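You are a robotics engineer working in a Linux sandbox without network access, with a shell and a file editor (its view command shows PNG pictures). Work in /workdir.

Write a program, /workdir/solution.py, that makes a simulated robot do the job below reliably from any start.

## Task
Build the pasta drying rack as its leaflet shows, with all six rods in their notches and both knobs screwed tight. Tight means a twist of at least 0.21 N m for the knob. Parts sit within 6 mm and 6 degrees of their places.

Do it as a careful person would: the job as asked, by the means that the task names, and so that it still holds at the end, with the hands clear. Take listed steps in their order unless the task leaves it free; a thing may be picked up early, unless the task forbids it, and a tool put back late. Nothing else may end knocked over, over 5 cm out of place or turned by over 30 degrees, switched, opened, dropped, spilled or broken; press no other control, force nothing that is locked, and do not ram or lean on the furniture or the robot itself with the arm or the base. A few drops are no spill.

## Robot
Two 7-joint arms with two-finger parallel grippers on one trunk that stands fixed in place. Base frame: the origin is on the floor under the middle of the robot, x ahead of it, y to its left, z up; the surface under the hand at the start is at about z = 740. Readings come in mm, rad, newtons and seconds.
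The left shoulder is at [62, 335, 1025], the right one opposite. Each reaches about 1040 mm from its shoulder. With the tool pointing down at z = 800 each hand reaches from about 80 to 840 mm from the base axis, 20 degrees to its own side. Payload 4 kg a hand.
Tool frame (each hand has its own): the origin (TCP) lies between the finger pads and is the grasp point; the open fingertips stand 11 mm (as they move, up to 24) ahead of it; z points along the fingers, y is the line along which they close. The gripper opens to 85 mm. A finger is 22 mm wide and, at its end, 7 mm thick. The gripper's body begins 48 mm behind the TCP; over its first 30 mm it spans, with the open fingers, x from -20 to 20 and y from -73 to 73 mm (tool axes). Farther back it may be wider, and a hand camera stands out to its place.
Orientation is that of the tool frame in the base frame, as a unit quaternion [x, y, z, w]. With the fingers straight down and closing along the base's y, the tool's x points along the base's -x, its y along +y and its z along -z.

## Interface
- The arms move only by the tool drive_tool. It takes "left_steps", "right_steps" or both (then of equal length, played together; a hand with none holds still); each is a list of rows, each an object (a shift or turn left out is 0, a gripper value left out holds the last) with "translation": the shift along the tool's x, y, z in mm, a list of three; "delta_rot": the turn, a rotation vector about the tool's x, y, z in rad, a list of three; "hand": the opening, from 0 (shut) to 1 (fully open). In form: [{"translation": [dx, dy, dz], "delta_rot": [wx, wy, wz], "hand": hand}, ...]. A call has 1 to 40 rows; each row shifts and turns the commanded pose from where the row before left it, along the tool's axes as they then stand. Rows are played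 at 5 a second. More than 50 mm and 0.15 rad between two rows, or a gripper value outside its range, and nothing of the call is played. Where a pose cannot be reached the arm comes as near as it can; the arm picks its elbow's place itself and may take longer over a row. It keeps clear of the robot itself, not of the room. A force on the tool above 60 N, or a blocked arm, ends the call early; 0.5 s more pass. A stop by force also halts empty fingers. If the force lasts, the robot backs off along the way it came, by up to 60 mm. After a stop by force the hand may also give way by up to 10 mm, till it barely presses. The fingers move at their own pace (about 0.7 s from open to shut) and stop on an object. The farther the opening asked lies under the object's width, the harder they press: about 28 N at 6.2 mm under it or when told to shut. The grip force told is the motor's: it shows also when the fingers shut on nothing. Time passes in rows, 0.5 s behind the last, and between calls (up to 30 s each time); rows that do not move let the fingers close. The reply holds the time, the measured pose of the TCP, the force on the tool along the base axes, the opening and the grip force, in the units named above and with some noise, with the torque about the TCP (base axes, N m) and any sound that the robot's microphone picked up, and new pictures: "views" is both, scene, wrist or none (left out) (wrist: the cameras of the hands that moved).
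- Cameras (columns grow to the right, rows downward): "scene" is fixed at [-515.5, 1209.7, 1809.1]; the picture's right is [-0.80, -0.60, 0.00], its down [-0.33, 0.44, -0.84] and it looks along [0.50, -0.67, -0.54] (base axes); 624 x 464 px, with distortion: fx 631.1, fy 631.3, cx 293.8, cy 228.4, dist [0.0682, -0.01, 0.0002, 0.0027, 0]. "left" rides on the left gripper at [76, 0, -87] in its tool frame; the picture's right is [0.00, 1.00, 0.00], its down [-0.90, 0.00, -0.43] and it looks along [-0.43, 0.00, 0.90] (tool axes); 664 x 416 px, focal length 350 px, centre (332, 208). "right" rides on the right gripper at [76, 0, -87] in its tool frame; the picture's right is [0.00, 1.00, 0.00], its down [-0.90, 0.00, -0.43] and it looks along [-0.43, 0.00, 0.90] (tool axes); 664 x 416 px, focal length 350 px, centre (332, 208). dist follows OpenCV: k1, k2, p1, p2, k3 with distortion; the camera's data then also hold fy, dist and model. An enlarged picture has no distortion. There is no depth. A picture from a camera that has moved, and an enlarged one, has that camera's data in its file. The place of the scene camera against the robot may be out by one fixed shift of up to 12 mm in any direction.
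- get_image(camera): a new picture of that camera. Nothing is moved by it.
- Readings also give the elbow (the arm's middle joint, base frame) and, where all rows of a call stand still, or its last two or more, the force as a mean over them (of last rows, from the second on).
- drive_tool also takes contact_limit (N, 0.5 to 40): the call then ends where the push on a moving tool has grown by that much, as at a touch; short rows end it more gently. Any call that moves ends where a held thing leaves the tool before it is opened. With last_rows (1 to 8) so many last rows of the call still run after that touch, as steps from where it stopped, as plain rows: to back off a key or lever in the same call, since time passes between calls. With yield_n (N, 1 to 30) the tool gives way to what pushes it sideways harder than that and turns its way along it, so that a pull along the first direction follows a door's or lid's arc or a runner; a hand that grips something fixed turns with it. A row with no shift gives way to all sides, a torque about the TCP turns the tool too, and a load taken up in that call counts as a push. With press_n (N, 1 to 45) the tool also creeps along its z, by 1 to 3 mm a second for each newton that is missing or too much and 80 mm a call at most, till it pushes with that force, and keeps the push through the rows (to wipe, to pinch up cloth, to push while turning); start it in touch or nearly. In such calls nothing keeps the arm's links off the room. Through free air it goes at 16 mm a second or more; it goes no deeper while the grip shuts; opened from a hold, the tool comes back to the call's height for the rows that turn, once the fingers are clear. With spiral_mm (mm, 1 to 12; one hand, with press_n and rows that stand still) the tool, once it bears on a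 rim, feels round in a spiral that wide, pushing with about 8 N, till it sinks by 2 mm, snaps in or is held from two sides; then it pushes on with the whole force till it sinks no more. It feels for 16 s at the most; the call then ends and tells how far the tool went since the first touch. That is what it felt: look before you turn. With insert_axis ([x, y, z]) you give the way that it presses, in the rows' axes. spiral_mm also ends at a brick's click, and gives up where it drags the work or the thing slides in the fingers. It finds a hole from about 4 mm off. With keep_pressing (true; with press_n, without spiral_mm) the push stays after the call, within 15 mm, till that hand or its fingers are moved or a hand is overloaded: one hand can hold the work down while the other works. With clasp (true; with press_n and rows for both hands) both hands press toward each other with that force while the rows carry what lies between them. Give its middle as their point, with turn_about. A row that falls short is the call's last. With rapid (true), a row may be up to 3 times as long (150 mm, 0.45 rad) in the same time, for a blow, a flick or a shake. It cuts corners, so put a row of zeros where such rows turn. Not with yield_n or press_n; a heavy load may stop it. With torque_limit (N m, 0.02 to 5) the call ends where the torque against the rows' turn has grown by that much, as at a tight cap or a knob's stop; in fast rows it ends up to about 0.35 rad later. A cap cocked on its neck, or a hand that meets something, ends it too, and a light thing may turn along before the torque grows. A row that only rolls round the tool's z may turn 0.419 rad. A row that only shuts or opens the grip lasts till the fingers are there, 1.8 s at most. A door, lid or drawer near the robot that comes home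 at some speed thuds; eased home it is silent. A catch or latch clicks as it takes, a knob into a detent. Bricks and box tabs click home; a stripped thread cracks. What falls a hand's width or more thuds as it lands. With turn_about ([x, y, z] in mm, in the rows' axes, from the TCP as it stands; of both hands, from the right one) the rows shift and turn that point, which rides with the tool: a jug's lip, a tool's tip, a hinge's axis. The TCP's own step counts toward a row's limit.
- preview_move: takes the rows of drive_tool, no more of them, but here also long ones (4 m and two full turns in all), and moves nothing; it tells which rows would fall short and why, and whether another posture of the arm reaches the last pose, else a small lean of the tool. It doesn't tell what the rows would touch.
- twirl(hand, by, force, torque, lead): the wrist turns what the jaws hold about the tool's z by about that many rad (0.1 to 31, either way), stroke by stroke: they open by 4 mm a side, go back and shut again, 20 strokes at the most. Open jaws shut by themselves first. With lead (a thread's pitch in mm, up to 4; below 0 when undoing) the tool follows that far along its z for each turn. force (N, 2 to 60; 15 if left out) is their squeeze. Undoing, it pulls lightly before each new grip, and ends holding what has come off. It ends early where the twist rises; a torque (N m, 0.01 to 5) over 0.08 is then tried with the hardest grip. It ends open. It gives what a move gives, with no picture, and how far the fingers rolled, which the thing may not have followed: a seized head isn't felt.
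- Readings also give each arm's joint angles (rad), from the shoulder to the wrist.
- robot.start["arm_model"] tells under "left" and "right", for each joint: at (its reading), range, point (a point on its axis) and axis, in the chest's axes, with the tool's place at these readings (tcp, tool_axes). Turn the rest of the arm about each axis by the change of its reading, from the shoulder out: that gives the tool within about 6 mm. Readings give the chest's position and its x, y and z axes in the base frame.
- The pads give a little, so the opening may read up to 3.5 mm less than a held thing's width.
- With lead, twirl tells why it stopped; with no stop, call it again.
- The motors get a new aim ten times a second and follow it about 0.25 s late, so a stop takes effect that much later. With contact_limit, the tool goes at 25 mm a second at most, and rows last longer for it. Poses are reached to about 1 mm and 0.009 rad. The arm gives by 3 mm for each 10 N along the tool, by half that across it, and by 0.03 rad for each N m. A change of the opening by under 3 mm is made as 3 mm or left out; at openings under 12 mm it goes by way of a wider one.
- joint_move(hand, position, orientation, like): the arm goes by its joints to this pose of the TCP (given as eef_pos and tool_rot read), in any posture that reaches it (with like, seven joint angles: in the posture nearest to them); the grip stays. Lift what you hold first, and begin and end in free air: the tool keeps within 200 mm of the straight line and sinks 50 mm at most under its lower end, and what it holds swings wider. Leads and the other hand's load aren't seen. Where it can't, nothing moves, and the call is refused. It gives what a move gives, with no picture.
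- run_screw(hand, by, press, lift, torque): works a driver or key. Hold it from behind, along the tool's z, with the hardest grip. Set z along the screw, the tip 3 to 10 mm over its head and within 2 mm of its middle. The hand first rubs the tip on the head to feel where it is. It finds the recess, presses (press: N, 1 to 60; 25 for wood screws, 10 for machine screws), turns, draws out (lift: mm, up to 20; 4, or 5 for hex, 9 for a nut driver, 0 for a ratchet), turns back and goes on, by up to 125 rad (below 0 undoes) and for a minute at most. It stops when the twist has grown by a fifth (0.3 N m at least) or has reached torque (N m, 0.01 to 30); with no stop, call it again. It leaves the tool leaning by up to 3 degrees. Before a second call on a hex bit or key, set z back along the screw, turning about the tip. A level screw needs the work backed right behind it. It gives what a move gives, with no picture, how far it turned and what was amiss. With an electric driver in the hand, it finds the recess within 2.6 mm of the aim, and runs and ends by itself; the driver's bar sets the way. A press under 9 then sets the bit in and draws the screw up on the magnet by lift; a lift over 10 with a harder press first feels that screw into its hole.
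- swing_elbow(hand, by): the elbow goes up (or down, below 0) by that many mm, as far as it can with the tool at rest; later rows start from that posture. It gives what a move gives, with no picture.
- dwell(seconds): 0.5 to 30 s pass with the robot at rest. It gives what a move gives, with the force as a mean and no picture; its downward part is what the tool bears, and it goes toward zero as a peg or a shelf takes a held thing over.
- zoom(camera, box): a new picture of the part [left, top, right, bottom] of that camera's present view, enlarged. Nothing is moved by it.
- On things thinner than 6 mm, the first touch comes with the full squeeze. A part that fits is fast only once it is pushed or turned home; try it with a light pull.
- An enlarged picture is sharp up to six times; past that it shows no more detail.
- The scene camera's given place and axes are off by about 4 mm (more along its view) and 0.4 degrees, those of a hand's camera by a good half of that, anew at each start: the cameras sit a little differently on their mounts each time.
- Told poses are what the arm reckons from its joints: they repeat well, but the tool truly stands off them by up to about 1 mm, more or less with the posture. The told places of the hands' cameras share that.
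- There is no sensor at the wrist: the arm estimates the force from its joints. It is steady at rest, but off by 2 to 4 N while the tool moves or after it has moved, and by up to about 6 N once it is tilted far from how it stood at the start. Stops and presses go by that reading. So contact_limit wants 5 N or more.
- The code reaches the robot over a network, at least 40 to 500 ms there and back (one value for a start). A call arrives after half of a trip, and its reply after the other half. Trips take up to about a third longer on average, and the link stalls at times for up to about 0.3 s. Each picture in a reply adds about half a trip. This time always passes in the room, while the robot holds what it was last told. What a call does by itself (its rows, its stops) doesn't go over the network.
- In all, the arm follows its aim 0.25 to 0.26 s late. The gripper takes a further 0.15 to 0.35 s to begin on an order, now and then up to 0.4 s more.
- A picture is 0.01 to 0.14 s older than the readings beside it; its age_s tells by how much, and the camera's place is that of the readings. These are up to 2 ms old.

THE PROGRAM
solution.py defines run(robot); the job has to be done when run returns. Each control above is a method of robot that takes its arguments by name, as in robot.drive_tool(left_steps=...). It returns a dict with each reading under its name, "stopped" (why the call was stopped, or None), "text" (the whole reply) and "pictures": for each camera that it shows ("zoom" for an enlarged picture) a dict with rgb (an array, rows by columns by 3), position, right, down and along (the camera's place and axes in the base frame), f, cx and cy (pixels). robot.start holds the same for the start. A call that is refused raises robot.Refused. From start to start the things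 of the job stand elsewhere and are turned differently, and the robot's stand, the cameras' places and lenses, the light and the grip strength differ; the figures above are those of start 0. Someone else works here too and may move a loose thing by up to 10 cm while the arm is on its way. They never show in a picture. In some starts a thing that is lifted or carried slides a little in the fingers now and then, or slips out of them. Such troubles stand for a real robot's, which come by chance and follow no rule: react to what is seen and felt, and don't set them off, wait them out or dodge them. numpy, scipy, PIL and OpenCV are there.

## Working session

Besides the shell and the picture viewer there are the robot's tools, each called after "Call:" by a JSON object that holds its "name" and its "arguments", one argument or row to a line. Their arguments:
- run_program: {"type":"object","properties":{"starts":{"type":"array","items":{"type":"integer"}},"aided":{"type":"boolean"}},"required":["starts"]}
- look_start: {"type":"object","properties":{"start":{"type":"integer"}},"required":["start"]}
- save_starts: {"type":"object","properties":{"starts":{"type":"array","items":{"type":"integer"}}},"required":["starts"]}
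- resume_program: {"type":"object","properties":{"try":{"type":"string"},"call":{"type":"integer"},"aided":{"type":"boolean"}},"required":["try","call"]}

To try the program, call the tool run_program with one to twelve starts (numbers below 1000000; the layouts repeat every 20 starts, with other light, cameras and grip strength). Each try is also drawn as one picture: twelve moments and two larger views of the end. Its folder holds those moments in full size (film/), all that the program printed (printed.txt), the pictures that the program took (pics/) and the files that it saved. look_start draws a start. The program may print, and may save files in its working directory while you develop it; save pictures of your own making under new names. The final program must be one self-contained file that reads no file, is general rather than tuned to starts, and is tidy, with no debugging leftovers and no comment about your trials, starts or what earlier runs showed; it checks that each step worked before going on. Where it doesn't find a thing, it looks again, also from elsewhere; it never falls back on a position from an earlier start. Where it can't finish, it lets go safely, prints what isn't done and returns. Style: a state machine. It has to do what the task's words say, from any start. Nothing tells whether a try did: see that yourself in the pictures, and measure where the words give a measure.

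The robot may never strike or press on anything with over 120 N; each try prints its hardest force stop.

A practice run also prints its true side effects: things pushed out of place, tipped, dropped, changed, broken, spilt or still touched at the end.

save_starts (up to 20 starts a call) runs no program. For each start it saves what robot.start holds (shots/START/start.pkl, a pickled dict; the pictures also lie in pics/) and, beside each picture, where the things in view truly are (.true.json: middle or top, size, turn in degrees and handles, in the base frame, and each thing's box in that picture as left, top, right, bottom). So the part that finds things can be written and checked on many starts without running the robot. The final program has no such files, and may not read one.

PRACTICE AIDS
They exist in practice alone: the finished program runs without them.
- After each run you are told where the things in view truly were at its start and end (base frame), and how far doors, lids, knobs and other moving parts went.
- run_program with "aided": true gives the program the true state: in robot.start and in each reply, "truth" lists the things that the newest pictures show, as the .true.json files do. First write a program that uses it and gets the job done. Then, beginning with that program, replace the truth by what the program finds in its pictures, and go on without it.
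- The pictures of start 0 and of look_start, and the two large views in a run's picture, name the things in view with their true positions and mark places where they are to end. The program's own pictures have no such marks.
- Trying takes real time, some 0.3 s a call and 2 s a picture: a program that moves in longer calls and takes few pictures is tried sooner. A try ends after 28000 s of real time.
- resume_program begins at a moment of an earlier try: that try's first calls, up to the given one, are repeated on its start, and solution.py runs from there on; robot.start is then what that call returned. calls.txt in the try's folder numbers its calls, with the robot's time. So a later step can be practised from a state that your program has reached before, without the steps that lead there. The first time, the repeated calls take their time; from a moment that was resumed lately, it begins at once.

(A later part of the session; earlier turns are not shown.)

```bash
cd /workdir && cat dev/p3_arm.py dev/p4_parts.py
```

```text
# ----------------------------------------------------------------------------
# Arms: postures, clearances and moves
# ----------------------------------------------------------------------------

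class Trouble(Exception):
    """A step did not go as planned."""


class Lost(Trouble):
    """A thing is not where it was last seen or held."""


def about(axis, angles):
    """Rotation matrices about one axis for an array of angles."""
    return Rotation.from_rotvec(np.multiply.outer(angles, axis)).as_matrix()


class Kinematics:
    """A seven-joint arm, taken as shoulder, elbow and wrist."""

    SWIVELS = np.radians(np.arange(-70, 71, 10))

    def __init__(self, model, chest):
        points, axes = apply(chest, model["point"]), np.array(model["axis"]) @ chest[:3, :3].T
        tool = chest @ frame(np.array(model["tool_axes"]).T, model["tcp"])
        for j in reversed(range(7)):
            back = shift(*points[j]) @ twist(np.r_[0, 0, 0, -axes[j] * model["at"][j]]) @ shift(*-points[j])
            points[j + 1:], axes[j + 1:] = apply(back, points[j + 1:]), axes[j + 1:] @ back[:3, :3].T
            tool = back @ tool
        self.points, self.axes, self.home = points, unit(axes), tool
        self.signs = np.sign(axes[:, 1] + axes[:, 2])
        self.low, self.high = np.array(model["range"]).T
        self.shoulder = np.r_[points[0, :2], points[1, 2]]
        self.upper, self.fore, self.wrist = np.diff([points[1, 2], points[3, 2], points[5, 2], tool[2, 3]])

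    def forward(self, joints):
        """The elbow, the wrist and the tool's pose at these joint angles."""
        pose, places = np.eye(4), []
        for point, rot in zip(self.points, Rotation.from_rotvec(self.axes * joints[:, None]).as_matrix()):
            places.append(apply(pose, point))
            pose = pose @ frame(rot, point - rot @ point)
        return places[3], places[5], pose @ self.home

    def solve(self, tool):
        """For each swivel of the elbow: joint angles, the elbow's place, and a strain (infinite if out of reach)."""
        count = len(self.SWIVELS)
        line = tool[:3, 3] - self.wrist * tool[:3, 2] - self.shoulder
        span, line = norm(line), unit(line)
        if not 260 < span < self.upper + self.fore - 9:
            return np.zeros((count, 7)), np.zeros((count, 3)), np.full(count, np.inf)
        lean = np.arccos((self.upper ** 2 + span ** 2 - self.fore ** 2) / (2 * self.upper * span))
        out = about(line, self.SWIVELS) @ unit(UP - line * line[2])
        upper = np.cos(lean) * line + np.sin(lean) * out
        fore = unit(span * line - self.upper * upper)
        hinge = unit(np.cross(upper, fore))
        first = np.stack([np.cross(hinge, upper), hinge, upper], -1)
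        second = np.stack([np.cross(hinge, fore), hinge, fore], -1)
        last = second.transpose(0, 2, 1) @ tool[:3, :3] @ self.home[:3, :3].T
        bend = np.arccos((upper * fore).sum(1))
        joints = np.c_[self.euler(first), bend, self.euler(last)] * self.signs
        room = np.minimum(joints - self.low, self.high - joints)
        strain = (np.maximum(0.55 - room, 0) ** 2).sum(1) * 8 + 0.8 * self.SWIVELS ** 2
        strain += 8 * np.maximum(0.5 - joints[:, 5], 0) ** 2 + 8 * np.maximum(0.3 - joints[:, 1], 0) ** 2
        strain += 0.1 * joints[:, 4] ** 2
        return joints, self.shoulder + self.upper * upper, np.where(room.min(1) > 0.07, strain, np.inf)

    @staticmethod
    def euler(rot):
        return np.c_[np.arctan2(rot[:, 1, 2], rot[:, 0, 2]), np.arccos(np.clip(rot[:, 2, 2], -1, 1)),
                     np.arctan2(rot[:, 2, 1], -rot[:, 2, 0])]


def lattice(xs, ys, zs, radius):
    return [(x, y, z, radius) for x in xs for y in ys for z in zs]


@functools.cache
def hand_balls(width):
    """The gripper at this opening as balls (x, y, z, radius) in the tool's frame."""
    half, tip = width / 2, fingertip(width)
    knuckle = np.interp(width, (0, 85), (44, 60))
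    balls = lattice((-7.5, 0, 7.5), (-half - 3.5, half + 3.5), tip - np.array([3.5, 10, 17, 24]), 3.5)
    balls += lattice((-4, 4), (-half - 10, half + 10), tip - np.array([8.5, 15, 23]), 3.5)
    balls += lattice((-6, 6), (-half - 8, half + 8), (tip - 32, tip - 42), 7)
    balls += lattice((-6, 6), (-(half + knuckle + 8) / 2, (half + knuckle + 8) / 2), (tip - 54,), 12)
    balls += lattice((-5, 5), (-knuckle, -24, 0, 24, knuckle), (-63, -78), 15)
    balls += lattice((0,), (0,), (-108, -135), 40) + lattice((0,), (0,), (-170, -210, -250), 44)
    balls += [(81, 0, -97, 21), (52, 0, -110, 12)] + lattice((68,), (-28, 0, 28), (-165,), 22)
    return np.array(balls)


@functools.cache
def part_balls(shape):
    """A part as a row of balls along its longest side, in its own frame."""
    radius = (shape.extent * (1 - shape.axis)).max()
    steps = np.linspace(-1, 1, 15) * (shape.extent.max() - radius)
    return np.c_[np.outer(steps, shape.axis), np.full(15, radius)]


def placed(pose, balls):
    return np.c_[apply(pose, balls[:, :3]), balls[:, 3]]


def link_balls(shoulder, elbow, wrist):
    steps = np.linspace(0, 1, 7)[1:, None]
    centres = np.vstack([shoulder + steps * (elbow - shoulder), elbow + steps * (wrist - elbow)])
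    return np.c_[centres, np.repeat([62.0, 54.0], 6)]


class Hand:
    """One arm with its gripper and camera."""

    def __init__(self, robot, side):
        self.robot, self.side = robot, side
        start = robot.start
        chest = frame(np.array(start["chest axes"]).T, start["chest position"])
        self.arm = Kinematics(start["arm_model"][side], chest)
        self.load, self.load_width = None, 0.0
        self.read(start)
        picture = start["pictures"][side]
        axes = Rotation.from_matrix(np.c_[picture["right"], picture["down"], picture["along"]]).as_matrix()
        self.mount = inv(self.tool) @ frame(axes, picture["position"])
        self.focal, self.size = picture["f"], np.array(picture["rgb"].shape[1::-1])

    def read(self, reply):
        side = self.side
        self.tool = frame(Rotation.from_quat(reply[side + "_tool_rot"]).as_matrix(), reply[side + "_eef_pos"])
        self.joints = np.array(reply[side + "_joint angles"])
        self.width, self.squeeze = reply[side + "_grip_width"], reply[side + "_finger_force"]
        self.force = np.array(reply.get(side + "_mean force", reply[side + "_contact_force"]))
        self.stopped, self.text = reply["stopped"], reply["text"]
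        self.still = False
        if self.load and self.width < self.load_width - 5:
            name, self.load = self.load.kind.name, None
            raise Lost(f"the {name} slipped out of the {side} hand")

    def play(self, rows, **options):
        """Play rows; a stop is expected only of a move with a limit."""
        for first in range(0, len(rows), 40):
            self.read(self.robot.drive_tool(**{self.side + "_steps": rows[first:first + 40]}, **options))
            if self.stopped and not options:
                raise Trouble(f"the {self.side} arm was stopped: {self.stopped}")
            if self.stopped:
                break

    def drive(self, goal, pace=30.0, opening=None, **options):
        """Move the tool along a straight line, at pace mm a row."""
        six = untwist(inv(self.tool) @ goal)
        count = int(max(1, np.ceil(norm(six[:3]) / pace), np.ceil(norm(six[3:]) / 0.1)))
        rows = [{"translation": (about(-six[3:], k / count) @ six[:3] / count).tolist(),
                 "delta_rot": (six[3:] / count).tolist()} for k in range(count)]
        if opening is not None:
            rows[0]["hand"] = float(np.clip(opening / 85, 0, 1))
        self.play(rows, **options)

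    def nudge(self, offset, pace=30.0, **options):
        """Shift the tool by an offset of the base frame."""
        self.drive(shift(*offset) @ self.tool, pace, **options)

    def rest(self):
        if not self.still:
            self.read(self.robot.dwell(seconds=0.5))
            self.still = True

    def descend(self, goal, points, way=UP, tolerance=0.3):
        """Come onto a pose against the given way until these points of the tool stand in line with their places.

        Each leg corrects the one before; as all run the same way, the joints' friction does not turn round.
        """
        for heights in ((12, 6, 0), (9, 6, 3, 0), (9, 6, 3, 0)):
            for height in heights:
                self.drive(shift(*height * way) @ goal, 15)
            if norm(np.cross(apply(self.tool, points) - apply(goal, points), way)).max() < tolerance:
                break
            tolerance *= 1.5

    def grip(self, width):
        if abs(width - self.width) > 0.5 or width == 0:
            self.play([{"hand": float(np.clip(width / 85, 0, 1))}])

    def jump(self, goal, joints):
        """Go to the pose by the joints."""
        self.read(self.robot.joint_move(hand=self.side, position=goal[:3, 3].tolist(), like=joints.tolist(),
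                                        orientation=Rotation.from_matrix(goal[:3, :3]).as_quat().tolist()))
        if self.stopped:
            raise Trouble(f"the {self.side} arm was stopped: {self.stopped}")

    def twirl(self, by, torque, lead):
        """Turn what the fingers hold, stroke by stroke; did the twist rise to the torque?"""
        self.read(self.robot.twirl(hand=self.side, by=by, force=15, torque=torque, lead=lead))
        if self.stopped and "torque" not in self.stopped:
            raise Trouble(f"the {self.side} hand was stopped in turning: {self.stopped}")
        return bool(self.stopped)

    def look(self, points=None, margin=12.0):
        """A picture, enlarged to frame the given points as far as they are in sight."""
        self.rest()
        camera = self.tool @ self.mount
        if points is not None:
            local = apply(inv(camera), points)
            local = local[local[:, 2] > 30]
            pixels = np.clip(self.size / 2 + self.focal * local[:, :2] / local[:, 2:], 0, self.size)
            border = margin * self.focal / local[:, 2:]
            if len(local):
                lo, hi = (pixels - border).min(0), (pixels + border).max(0)
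                size = self.size * np.clip(((np.minimum(hi, self.size) - np.maximum(lo, 0)) / self.size).max(), 0.25, 1)
                corner = np.clip((lo + hi - size) / 2, 0, self.size - size)
                if size[0] < 0.9 * self.size[0]:
                    reply = self.robot.zoom(camera=self.side, box=np.rint(np.r_[corner, corner + size]).astype(int).tolist())
                    return View(reply["pictures"]["zoom"], camera, self.tool, self.width, self.load)
        return View(self.robot.get_image(camera=self.side)["pictures"][self.side], camera, self.tool, self.width, self.load)

    def viewpoint(self, target, reach, yaw, lean=0.0, bearing=0.0, row=0.45):
        """The tool's pose that shows the target at this height in the picture, from a camera that stands
        off the vertical by lean degrees toward the bearing."""
        own = self.mount[:3, :3] @ unit([0, (row - 0.5) * self.size[1], self.focal])
        rot = (turn("z", bearing) @ turn("y", lean) @ turn("z", yaw - bearing)
               @ turn("y", 180 - np.degrees(np.arctan2(own[0], own[2]))))
        return shift(*target) @ rot @ shift(*-(self.mount[:3, 3] + reach * own))


def calibrate(hand, views, shape, pose, deviation):
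    """Correct the camera's mount from views of one thing from several sides; gives the thing's pose."""
    first_mount, first_pose = hand.mount, pose
    prior = np.r_[spread(2.5, 0.3), deviation] ** -2.0
    for stage in range(4):
        normal, count = np.diag(prior), 0
        right = -prior * np.r_[untwist(inv(first_mount) @ hand.mount), untwist(inv(first_pose) @ pose)]
        for view in views:
            view.camera = view.tool @ hand.mount
            fit = Fit([view], shape, pose, spread(3.0, 1.0) if stage < 2 else spread(1.0, 0.4))
            if fit.support < 0.5:
                continue
            count += 1
            to_own = inv(pose) @ view.camera
            rot, lever = to_own[:3, :3], np.cross(np.eye(3), to_own[:3, 3])
            jacobian = np.c_[-np.block([[rot, lever @ rot], [np.zeros((3, 3)), rot]]), np.eye(6)]
            weight = np.linalg.inv(np.linalg.inv(fit.information + 1e-6 * np.eye(6)) + np.diag(spread(0.3, 0.1) ** 2))
            normal += jacobian.T @ weight @ jacobian
            right += jacobian.T @ weight @ untwist(inv(pose) @ fit.pose)
        if count < max(2, len(views) - 1):
            hand.mount = first_mount
            raise Lost(f"the {shape.name} is not where it was")
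        step = np.linalg.solve(normal, right)
        hand.mount, pose = hand.mount @ twist(step[:6]), pose @ twist(step[6:])
    return pose


# ----------------------------------------------------------------------------
# The parts: how they are held, how they rest and where they belong
# ----------------------------------------------------------------------------

TABLE_Z = 740.0
TRAY_Z = 750.0
BASE_HEIGHT = 54.0
FINGER_HALF_WIDTH = 11.0
KNOB_FLATS = 29.8
KNOB_OPENING = 45.0


@dataclass(eq=False)
class Grasp:
    """The tool's pose in a part's frame, the pads' distance when shut and open, and how little it is liked."""
    tool: np.ndarray
    width: float
    opening: float
    cost: float
    seats: bool


def pinch(tip, approach, across, width, cost, play=11.0, seats=True):
    tool = frame(np.c_[np.cross(across, approach), across, approach], tip - fingertip(width) * approach)
    return Grasp(tool, width, width + play, cost, seats)


def bar_grasps(shape, faces, tilts, toes, middle=0.0, offset=0.0, best_tilt=0.0, play=11.0):
    """Grasps across a bar from these faces, leaning along it, with the fingertips short of the far face by a toe."""
    along, half = shape.axis, np.rint(shape.extent)
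    grasps = []
    for toe, face, tilt, flip in itertools.product(toes, faces, tilts, (1, -1)):
        cos, sin = np.cos(np.radians(tilt)), np.sin(np.radians(tilt))
        approach, across = -cos * face - sin * along, flip * np.cross(along, face)
        camera_side = np.sign(np.cross(across, approach) @ along)
        tip = (middle + offset * camera_side) * along + face * (toe - half @ abs(face) + FINGER_HALF_WIDTH * abs(sin))
        cost = abs(tilt - best_tilt) / 12 + (2.0 if best_tilt and camera_side > 0 else 0.0) + (toe - toes[0]) / 2
        grasps.append(pinch(tip, approach, across, 2 * half @ abs(across), cost, play))
    return grasps


def knob_grasps():
    """Grasps on two pairs of lobes: from the head to screw it on, and from all round to turn it over."""
    grasps = []
    for phase, tilt in itertools.product(np.arange(22.5, 360, 45), range(-165, 181, 15)):
        rot = (turn("z", phase) @ turn("y", tilt))[:3, :3]
        depth = 7.0 if tilt == 0 else 6.0 if abs(tilt) % 90 == 0 else 3.0
        grasps.append(pinch(3 * UP - depth * rot[:, 2], -rot[:, 2], rot[:, 1], KNOB_FLATS,
                            min(abs(tilt), 45) / 15, seats=tilt == 0))
    return grasps


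@dataclass(eq=False)
class Kind:
    """A sort of part.

    twins: turns after which it fits its place as before; rests: its poses on a level top;
    hover: the height over its seat at which it passes over everything; entry: the height at which it must fit;
    home: the height below which it counts as in; stop: the height down to which it is driven, at pace mm a row;
    nose: its points that go in first; sights: offsets of the tool (x, y, up) from which its place shows past it.
    """
    name: str
    shape: Shape
    grasps: list
    twins: list
    rests: list
    hover: float
    entry: float
    home: float
    stop: float
    pace: float
    nose: list
    sights: list


def resting(shape, *turns):
    return [shift(z=-np.round(apply(rot, shape.corners)[:, 2].min())) @ rot for rot in turns]


HALF_TURNS = [LEVEL, turn("z", 180)]
POSTS = Kind("post", POST, bar_grasps(POST, (X, -X, Y, -Y), range(0, 56, 5), (3, 7), middle=-42.0, best_tilt=40.0),
             HALF_TURNS, resting(POST, turn("x", 90), turn("y", 90)),
             61.0, 36.0, 6.0, -2.0, 2.5, [(0, 0, -112)], [(0, 25, 0), (0, 0, -12)])
ARMS = Kind("notched arm", ARM, bar_grasps(ARM, (UP, -UP, X, -X), range(-45, 46, 15), (3, 7)),
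            [LEVEL], resting(ARM, *[turn("y", roll) for roll in (0, 90, -90, 180)]),
            62.0, 29.0, 6.0, -2.0, 2.5, [(0, -10, -11), (0, 10, -11)], [(-25, 36, 0), (-25, -36, -8)])
RODS = Kind("rod", ROD, bar_grasps(ROD, (Y,), range(-30, 31, 10), (-4.5, 1.2), offset=42.0),
            [LEVEL, turn("y", 180)], resting(ROD, turn("x", 90)),
            70.0, 12.0, 6.0, -2.0, 2.5, [(0, 0, -110), (0, 0, 110)], [(-90, 0, 0), (0, 0, -40)])
KEEPERS = Kind("keeper strip", KEEPER, bar_grasps(KEEPER, (UP,), range(-30, 31, 10), (-3, 1.2, 3), play=6.5),
               HALF_TURNS, resting(KEEPER, LEVEL),
               42.0, 7.0, 4.5, -2.0, 2.5, [(0, -10, -5), (0, 10, -5)], [(-25, 36, 0), (-25, -36, -10)])
KNOBS = Kind("knob", KNOB, knob_grasps(),
             [turn("z", yaw) for yaw in range(0, 360, 45)],
             resting(KNOB, LEVEL, *[turn("y", 90) @ turn("z", phase) for phase in np.arange(22.5, 360, 45)]),
             36.0, 12.0, 9.0, 2.0, 1.0, [(0, 0, -10)], [(-35, 25, 0), (-35, -25, -14)])
KINDS = (POSTS, ARMS, RODS, KEEPERS, KNOBS)


@dataclass(eq=False)
class Part:
    """A part, where it was last seen, the (hand, grasp) pairs that failed on it there, and whether it was seen well."""
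    kind: Kind
    pose: np.ndarray
    failed: tuple = ()
    sure: bool = True

    @property
    def body(self):
        return self.kind.shape, self.pose

    @property
    def corners(self):
        return apply(self.pose, self.kind.shape.corners)

    def normalise(self):
        """Of the poses that look alike, take the one whose own top is uppermost."""
        up = self.pose[2, :3]
        if self.kind is RODS:
            self.pose = self.pose @ turn("z", heading(up) - 90)
        elif self.kind is KEEPERS and up[2] < 0:
            self.pose = self.pose @ turn("y", 180)


@dataclass
class Tray:
    """One of the blue boards that the parts come on."""
    pose: np.ndarray
    fence: Shape

    def covers(self, points, margin=0.0):
        return (np.abs(apply(inv(self.pose), points)[:, :2]) < BOARD.extent[:2] + margin).all(1)


@dataclass(eq=False)
class Slot:
    """A place in the rack, in the base's frame. Places of one step may be filled in any order."""
    step: int
    kind: Kind
    pose: np.ndarray
    end: int = 0
    part: Part = None
    tight: bool = False

    @property
    def done(self):
        return bool(self.part) and (self.tight or self.kind is not KNOBS)


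def rack_slots():
    """The leaflet's steps. The rods go in from the middle outward, which keeps the loose arms balanced."""
    slots = []
    for step, kind, height in ((0, POSTS, 76), (1, ARMS, 155), (5, KEEPERS, 171), (6, KNOBS, 186)):
        slots += [Slot(step, kind, turn("z", 180 * end) @ shift(-SOCKET_X, 0, height), end) for end in (0, 1)]
    for y in NOTCH_Y:
        slots.append(Slot(2 + int(abs(y) // 34), RODS, shift(0, y, 160) @ turn("z", 90) @ turn("x", 90)))
    return sorted(slots, key=lambda slot: slot.step)
```

```bash
cd /workdir && cat dev/p5_plan.py
```

```text
# ----------------------------------------------------------------------------
# The workplace: what stands where, ways through it, and choosing grasps
# ----------------------------------------------------------------------------

LIFT = 70.0
TRAVEL_MARGIN = 30.0
NEAREST_WALL = -455.0
COVERED = 20.0
REST = {"left": (-0.5, -0.2, 0.0, 1.2, 0.0, 1.2), "right": (0.0, -0.2, 0.0, 1.2, 0.0, 1.2)}


def room_shape(wall):
    """The robot's own mast with its head, the side wall, and the far wall with its shelf."""
    shape = Shape("room").solid((-300, -25, 0), (-30, 25, 2000)).solid((-300, -50, 1440), (30, 50, 2000))
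    shape.solid((-300, -1200, 0), (1500, wall, 2000))
    return shape.solid((980, -900, 0), (1500, 1500, 2000)).solid((800, -900, 1200), (1500, 1500, 2000))


UNSEEN = Shape("anything not yet seen").solid((200, -550, 0), (1200, 800, 810)).solid((620, -550, 0), (1200, 800, 1010))
PEDESTAL_RADIUS = 75.0


@dataclass
class Access:
    """A way for a hand to hold a part at some pose; the empty hand comes and goes by the offset door."""
    hand: Hand
    grasp: Grasp
    pose: np.ndarray
    door: np.ndarray
    joints: np.ndarray
    cost: float


@dataclass
class Plan:
    """One carry of a part: into a slot or, without one, to a place where it can be gripped anew."""
    part: Part
    pick: Access
    put: Access
    slot: Slot


class Workplace:
    """What is known of the things on the table, and moves that keep clear of them."""

    def __init__(self, robot):
        self.robot = robot
        self.hands = [Hand(robot, "left"), Hand(robot, "right")]
        elbow, _, tool = self.hands[1].arm.forward(self.hands[1].joints)
        self.room = room_shape(min(NEAREST_WALL, elbow[1] - 45, tool[1, 3] - 60))
        self.base, self.leaflet = None, None
        self.loose, self.trays = [], []
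        self.slots = rack_slots()

    @property
    def built(self):
        return [slot.part for slot in self.slots if slot.part]

    def bodies(self, without=None):
        """The base and the parts that are in no hand, as (shape, pose)."""
        base = [] if self.base is None else [(BASE, self.base)]
        return base + [part.body for part in self.loose + self.built if part is not without]

    def screens(self, without=None):
        """What may hide a part from a camera."""
        return self.bodies(without) + [(LEAFLET, self.leaflet)]

    def open_slots(self):
        """The slots of the first step that is not done."""
        steps = [slot.step for slot in self.slots if not slot.done]
        return [slot for slot in self.slots if not slot.done and slot.step == steps[0]]

    def supports(self, slot):
        """The parts that a slot's part is to sit on, the one that shows best first."""
        filled = {(each.kind, each.end): each.part for each in self.slots}
        if slot.kind is RODS:
            return [filled[ARMS, 0], filled[ARMS, 1]]
        kinds = {POSTS: (), ARMS: (POSTS,), KEEPERS: (ARMS, POSTS), KNOBS: (KEEPERS, POSTS)}[slot.kind]
        return [filled[kind, slot.end] for kind in kinds]

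    def bears(self, slot):
        """Does another part sit on this slot's part?"""
        return any(other.part and slot.part in self.supports(other) for other in self.slots)

    def seat(self, slot, like=LEVEL):
        """Where the slot's part is to sit on its supports as they stand: the twin pose nearest to like."""
        pose, parts = self.base @ slot.pose, self.supports(slot)
        if slot.kind is RODS:
            y = slot.pose[1, 3]
            near, far = apply(parts[0].pose, (-5, y, 5)), apply(parts[1].pose, (-5, -y, 5))
            skew = heading(far - near) - heading(pose[:3, 2])
            pose = shift(*(near + far) / 2) @ turn("z", skew) @ frame(pose[:3, :3])
        elif parts:
            pose[:3, 3] = apply(parts[-1].pose, (0, 0, 97)) + (slot.pose[2, 3] - 173) * UP
        return nearest_twin(pose, slot.kind.twins, like)

    def misfit(self, slot, part):
        """How far a part is from the slot's seat, in mm and degrees; a rod or knob may be turned about its axis."""
        seat = self.seat(slot, part.pose)
        mm, degrees = gap(seat, part.pose)
        return mm, angle(seat[:3, 2], part.pose[:3, 2]) if part.kind in (RODS, KNOBS) else degrees

    def move_rack(self, change):
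        self.base = change @ self.base
        for part in self.built:
            part.pose = change @ part.pose

    def clutter(self, without=None):
        fixed = [(tray.fence, tray.pose) for tray in self.trays] + [(self.room, LEVEL)]
        fixed.append((UNSEEN, LEVEL) if self.leaflet is None else (LEAFLET, self.leaflet))
        return Clutter(self.bodies(without) + fixed)

    def pedestal_gaps(self, balls):
        offsets = [balls[..., :3] - hand.arm.shoulder for hand in self.hands]
        distances = [np.hypot(norm(each[..., :2]), np.maximum(each[..., 2], 0)) for each in offsets]
        return np.minimum(*distances) - PEDESTAL_RADIUS - balls[..., 3]

    def other(self, hand):
        return self.hands[hand is self.hands[0]]

    def gaps(self, hand, postures):
        """The least gap between the arm, with what it holds, and anything else, in each posture."""
        own = hand_balls(round(hand.width))
        if hand.load:
            own = np.vstack([own, placed(hand.load.pose, part_balls(hand.load.kind.shape))])
        balls = []
        for joints in postures:
            elbow, wrist, tool = hand.arm.forward(joints)
            balls.append(np.vstack([placed(tool, own), link_balls(hand.arm.shoulder, elbow, wrist)]))
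        balls = np.array(balls)
        other = self.other(hand)
        elbow, wrist, tool = other.arm.forward(np.r_[REST[other.side], 0.0])
        idle = np.vstack([link_balls(other.arm.shoulder, elbow, wrist), link_balls(wrist, wrist, tool[:3, 3])[6:]])
        between = (norm(balls[..., None, :3] - idle[:, :3]) - idle[:, 3]).min(-1) - balls[..., 3] - 20
        least = np.min([self.clutter().gaps(balls), balls[..., 2] - balls[..., 3] - TRAY_Z, between], (0, 2))
        return np.minimum(least, self.pedestal_gaps(balls[:, :len(own)]).min(1) + TRAVEL_MARGIN / 2)

    def posture(self, hand, tool, margin=TRAVEL_MARGIN):
        """The easiest clear posture for a pose in free air, and its cost; None if there is none."""
        joints, _, strain = hand.arm.solve(tool)
        strain = strain + 0.25 * np.abs(joints - hand.joints).max(1)
        order = [k for k in np.argsort(strain)[:8] if np.isfinite(strain[k])]
        for k, room in zip(order, self.gaps(hand, joints[order]) if order else ()):
            if room > margin:
                return joints[k], strain[k]
        return None

    def within_reach(self, hand, tool, margin=8.0):
        """Can the tool go straight to this nearby pose?"""
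        joints, _, strain = hand.arm.solve(tool)
        change = np.where(np.isfinite(strain), np.abs(joints - hand.joints).max(1), np.inf)
        if change.min() > 0.9:
            return False
        return self.gaps(hand, np.linspace(hand.joints, joints[np.argmin(change)], 5)[1:]).min() > margin

    def detours(self, hand, joints):
        """Postures near this one that stand higher or farther back."""
        tool = hand.arm.forward(joints)[2]
        found = [joints]
        for pose in ([shift(z=rise) @ tool for rise in (60, 130, 210, 300)]
                     + [shift(z=rise) @ tool @ shift(z=-130) for rise in (0, 130)]):
            options, _, strain = hand.arm.solve(pose)
            change = np.abs(options - joints).max(1)
            for k in {np.argmin(change + share * strain) for share in (0.1, 1.0)}:
                if np.isfinite(strain[k]) and change[k] < 1.8:
                    found.append(options[k])
        return found + [joints - (0, back, 0, out, 0, 0, 0) for back, out in ((0.3, 0), (0.6, 0), (0, 0.6), (0.3, 0.8))
                        if joints[3] - out > 0.2]

    def route(self, hand, goal):
        """The shortest chain of postures to the goal whose straight joint paths keep clear."""
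        start = hand.joints
        outs, ins = self.detours(hand, start), self.detours(hand, goal)
        ends = self.gaps(hand, [start, goal]) - 3
        checked = {}

        def slack(a, b):
            """The margin that a leg keeps, apart from what it cannot keep near the route's ends."""
            if (id(a), id(b)) not in checked:
                path = np.linspace(a, b, int(np.abs(b - a).max() / 0.05) + 2)
                gaps = self.gaps(hand, path)
                excused = gaps >= np.minimum(*[end + 50 * np.abs(path - q).max(1) for end, q in zip(ends, (start, goal))])
                checked[id(a), id(b)] = gaps[~excused].min(initial=np.inf)
            return checked[id(a), id(b)]

        chains = [[start] + [a] * (a is not start) + [b] * (b is not goal) + [goal] for a in outs for b in ins]
        chains.sort(key=lambda chain: (np.abs(np.diff(chain, axis=0)).max(1) + 0.3).sum())
        for margin, chain in itertools.product((TRAVEL_MARGIN, TRAVEL_MARGIN / 2), chains):
            if all(slack(a, b) >= margin for a, b in zip(chain, chain[1:])):
                return chain
        raise Trouble(f"no clear way for the {hand.side} arm")

    def travel(self, hand, tool, joints=None):
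        """Take the tool through free air to a pose, after the other arm has made room."""
        if joints is None:
            found = self.posture(hand, tool, 5.0)
            if found is None:
                raise Trouble(f"a pose is out of the {hand.side} arm's reach")
            joints = found[0]
        else:
            options, _, strain = hand.arm.solve(tool)
            if not np.isfinite(strain).any():
                raise Trouble(f"a pose is out of the {hand.side} arm's reach")
            joints = options[np.argmin(np.where(np.isfinite(strain), norm(options - joints), np.inf))]
        self.park(self.other(hand))
        self.follow(hand, tool, joints)

    def follow(self, hand, tool, joints):
        chain = self.route(hand, joints)
        stations = [q for a, b in zip(chain, chain[1:]) for q in np.linspace(a, b, int(np.abs(b - a).max() / 1.6) + 2)[1:]]
        for station in stations[:-1]:
            hand.jump(hand.arm.forward(station)[2], station)
        hand.jump(tool, joints)

    def park(self, hand):
        """Stand an idle arm up tall, out of the other's way."""
        joints = np.r_[REST[hand.side], np.clip(hand.joints[6], -1.6, 1.6)]
        if np.abs(hand.joints - joints)[[1, 3, 5]].max() > 0.2:
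            self.follow(hand, hand.arm.forward(joints)[2], joints)

    def vantages(self, hand, target, reach, yaws=range(0, 360, 30), leans=(0,), bearings=(0,)):
        """The reachable ones of these poses to look at the target from, easiest first: (cost, tool, joints)."""
        options = []
        for yaw, lean, bearing in itertools.product(yaws, leans, bearings):
            tool = hand.viewpoint(target, reach, yaw, lean, bearing)
            if found := self.posture(hand, tool):
                options.append((found[1], tool, found[0]))
        return sorted(options, key=lambda option: option[0])

    def access(self, hand, grasp, shape, pose, rise, clutter):
        """Can the hand hold a part at this pose, stand higher by rise with it, and come and go without it?"""
        tool = pose @ grasp.tool
        if tool[2, 2] > -0.3 or abs(tool[2, 1]) > 0.6:
            return None
        joints, elbows, strain = hand.arm.solve(tool)
        if not np.isfinite(strain).any():
            return None
        heights = apply(pose, shape.corners)[:, 2]
        doors = [LIFT * UP]
        if heights.max() > tool[2, 3] + 40:
            doors = [25 * UP - 45 * unit(tool[:3, 2] * (1, 1, 0)), (heights.max() + 45 - tool[2, 3]) * UP]
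        own = hand_balls(grasp.opening)
        fingers = own[:, 3] < 8
        floor = self.ground(apply(tool, own[:, :3]), 4.0) + np.where(fingers, 0.3, 5.0)
        for door in doors:
            tools = [tool, shift(z=rise) @ tool, shift(*door) @ tool]
            solutions = [(joints, elbows, strain)] + [hand.arm.solve(each) for each in tools[1:]]
            worst = np.max([np.where(np.abs(each[0] - joints).max(1) < 1, each[2], np.inf) for each in solutions], 0)
            if not np.isfinite(worst).any():
                continue
            balls = np.array([placed(each, own) for each in tools])
            room = clutter.gaps(balls) - np.where(fingers, 0.5, 5.0)
            if min(room.min(), (balls[..., 2] - balls[..., 3] - floor).min(), self.pedestal_gaps(balls).min()) < 0:
                continue
            tightness = 2.0 / (1 + room[:, fingers].min()) + 10.0 / (5 + room[:, ~fingers].min())
            for k in np.argsort(worst)[:4]:
                links = [link_balls(hand.arm.shoulder, solution[1][k], each[:3, 3] - hand.arm.wrist * each[:3, 2])
                         for solution, each in zip(solutions, tools)]
                if np.isfinite(worst[k]) and clutter.gaps(np.array(links)).min() > 20:
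                    return Access(hand, grasp, pose, door, joints[k], worst[k] + tightness + grasp.cost / 2)
        return None

    def accesses(self, kind, poses, rise, pairs, clutter):
        """The best access to any of the poses for each of the pairs (hand, grasp) that has one."""
        found = {}
        for pair, pose in itertools.product(pairs, poses):
            access = self.access(*pair, kind.shape, pose, rise, clutter)
            if access and (pair not in found or access.cost < found[pair].cost):
                found[pair] = access
        return found

    def seat_accesses(self, slot, pairs, clutter):
        poses = [self.base @ slot.pose @ twin for twin in slot.kind.twins]
        return self.accesses(slot.kind, poses, slot.kind.hover, [pair for pair in pairs if pair[1].seats], clutter)

    def pick_accesses(self, part):
        pairs = [pair for pair in itertools.product(self.hands, part.kind.grasps) if pair not in part.failed]
        clutter = self.clutter(part)
        found = self.accesses(part.kind, [part.pose], LIFT, pairs, clutter)
        if clutter.gaps(placed(shift(z=15) @ part.pose, part_balls(part.kind.shape))).min() < -5:
            for access in found.values():
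                access.cost += COVERED
        return found

    def direct_plan(self, parts, slots):
        """The cheapest way to take one of the parts to one of the slots in a single grip."""
        plans = []
        picks = {part: self.pick_accesses(part) for part in parts}
        pairs = list(dict.fromkeys(pair for found in picks.values() for pair in found))
        for slot in slots:
            seats = self.seat_accesses(slot, pairs, self.clutter(parts[0] if len(parts) == 1 else None))
            plans += [Plan(part, found[pair], seats[pair], slot)
                      for part, found in picks.items() for pair in found if pair in seats]
        return min(plans, key=lambda plan: plan.pick.cost + plan.put.cost, default=None)

    def tightening_plan(self, slot):
        """A grip on a knob that sits on its stud."""
        pairs = [(hand, grasp) for hand in self.hands for grasp in KNOBS.grasps if grasp.seats]
        found = self.accesses(KNOBS, [slot.part.pose], LIFT, pairs, self.clutter(slot.part)).values()
        return min((Plan(slot.part, each, each, slot) for each in found), key=lambda plan: plan.pick.cost, default=None)

    def ground(self, points, margin=0.0):
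        """The height of the top under the points."""
        heights = np.full(len(points), TABLE_Z)
        for tray in self.trays:
            heights[tray.covers(points, margin)] = TRAY_Z
        return heights

    def free_rests(self, part):
        """Poses in which the part could be laid down, at a few free and level places that lie well apart."""
        clutter, balls = self.clutter(part), part_balls(part.kind.shape)
        grid = np.array([(x, y, TRAY_Z + 10, 0) for x in range(330, 600, 20) for y in range(-100, 620, 20)], float)
        rim = np.array([(x, y, 0) for x, y in circle(16, 4)])
        front = max((tray.pose[0, 3] - BOARD.extent[0] for tray in self.trays), default=330) + 20
        poses, spots = [], []
        for spot in grid[np.argsort(norm(grid[:, :2] - (440, 300)) / 5 - np.minimum(clutter.gaps(grid), 70))]:
            if len(spots) == 7 or any(norm(spot - taken) < 70 for taken in spots):
                continue
            count = len(poses)
            for yaw, rest in itertools.product(range(0, 360, 30), part.kind.rests):
                pose = shift(*spot[:2], self.ground(spot[None, :3])[0]) @ turn("z", yaw) @ rest
                body = placed(pose, balls)
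                under = (body[:, None, :3] + rim).reshape(-1, 3)
                if np.ptp(self.ground(under)) == 0 and under[:, 0].min() > front and clutter.gaps(body).min() > 14:
                    poses.append(pose)
            if len(poses) > count:
                spots.append(spot)
        return poses

    def regrasp_plan(self, part, slots):
        """The first leg of the shortest chain of picking up and laying down that ends in one of the slots."""
        kind, clutter, rests = part.kind, self.clutter(part), self.free_rests(part)
        pairs = list(itertools.product(self.hands, kind.grasps))
        picks = self.pick_accesses(part)
        first_legs = [self.accesses(kind, [pose], LIFT, picks, clutter) for pose in rests]
        to_go = {}
        for slot in slots:
            for pair, access in self.seat_accesses(slot, pairs, clutter).items():
                to_go[pair] = min(to_go.get(pair, np.inf), access.cost)
        for _ in range(3):
            plans, farther = [], dict(to_go)
            onward = [min((to_go[pair] + access.cost for pair, access
                           in self.accesses(kind, [pose], LIFT, to_go, clutter).items()), default=np.inf)
                      for pose in rests]
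            for cost, legs in zip(onward, first_legs):
                plans += [(cost + picks[pair].cost + leg.cost + leg.pose[2, 3] / 25, Plan(part, picks[pair], leg, None))
                          for pair, leg in legs.items() if np.isfinite(cost)]
            if plans:
                return min(plans, key=lambda plan: plan[0])[1]
            for cost, pose in zip(onward, rests):
                for pair, access in self.accesses(kind, [pose], LIFT, pairs * int(np.isfinite(cost)), clutter).items():
                    farther[pair] = min(farther.get(pair, np.inf), cost + access.cost)
            to_go = farther
        return None
```

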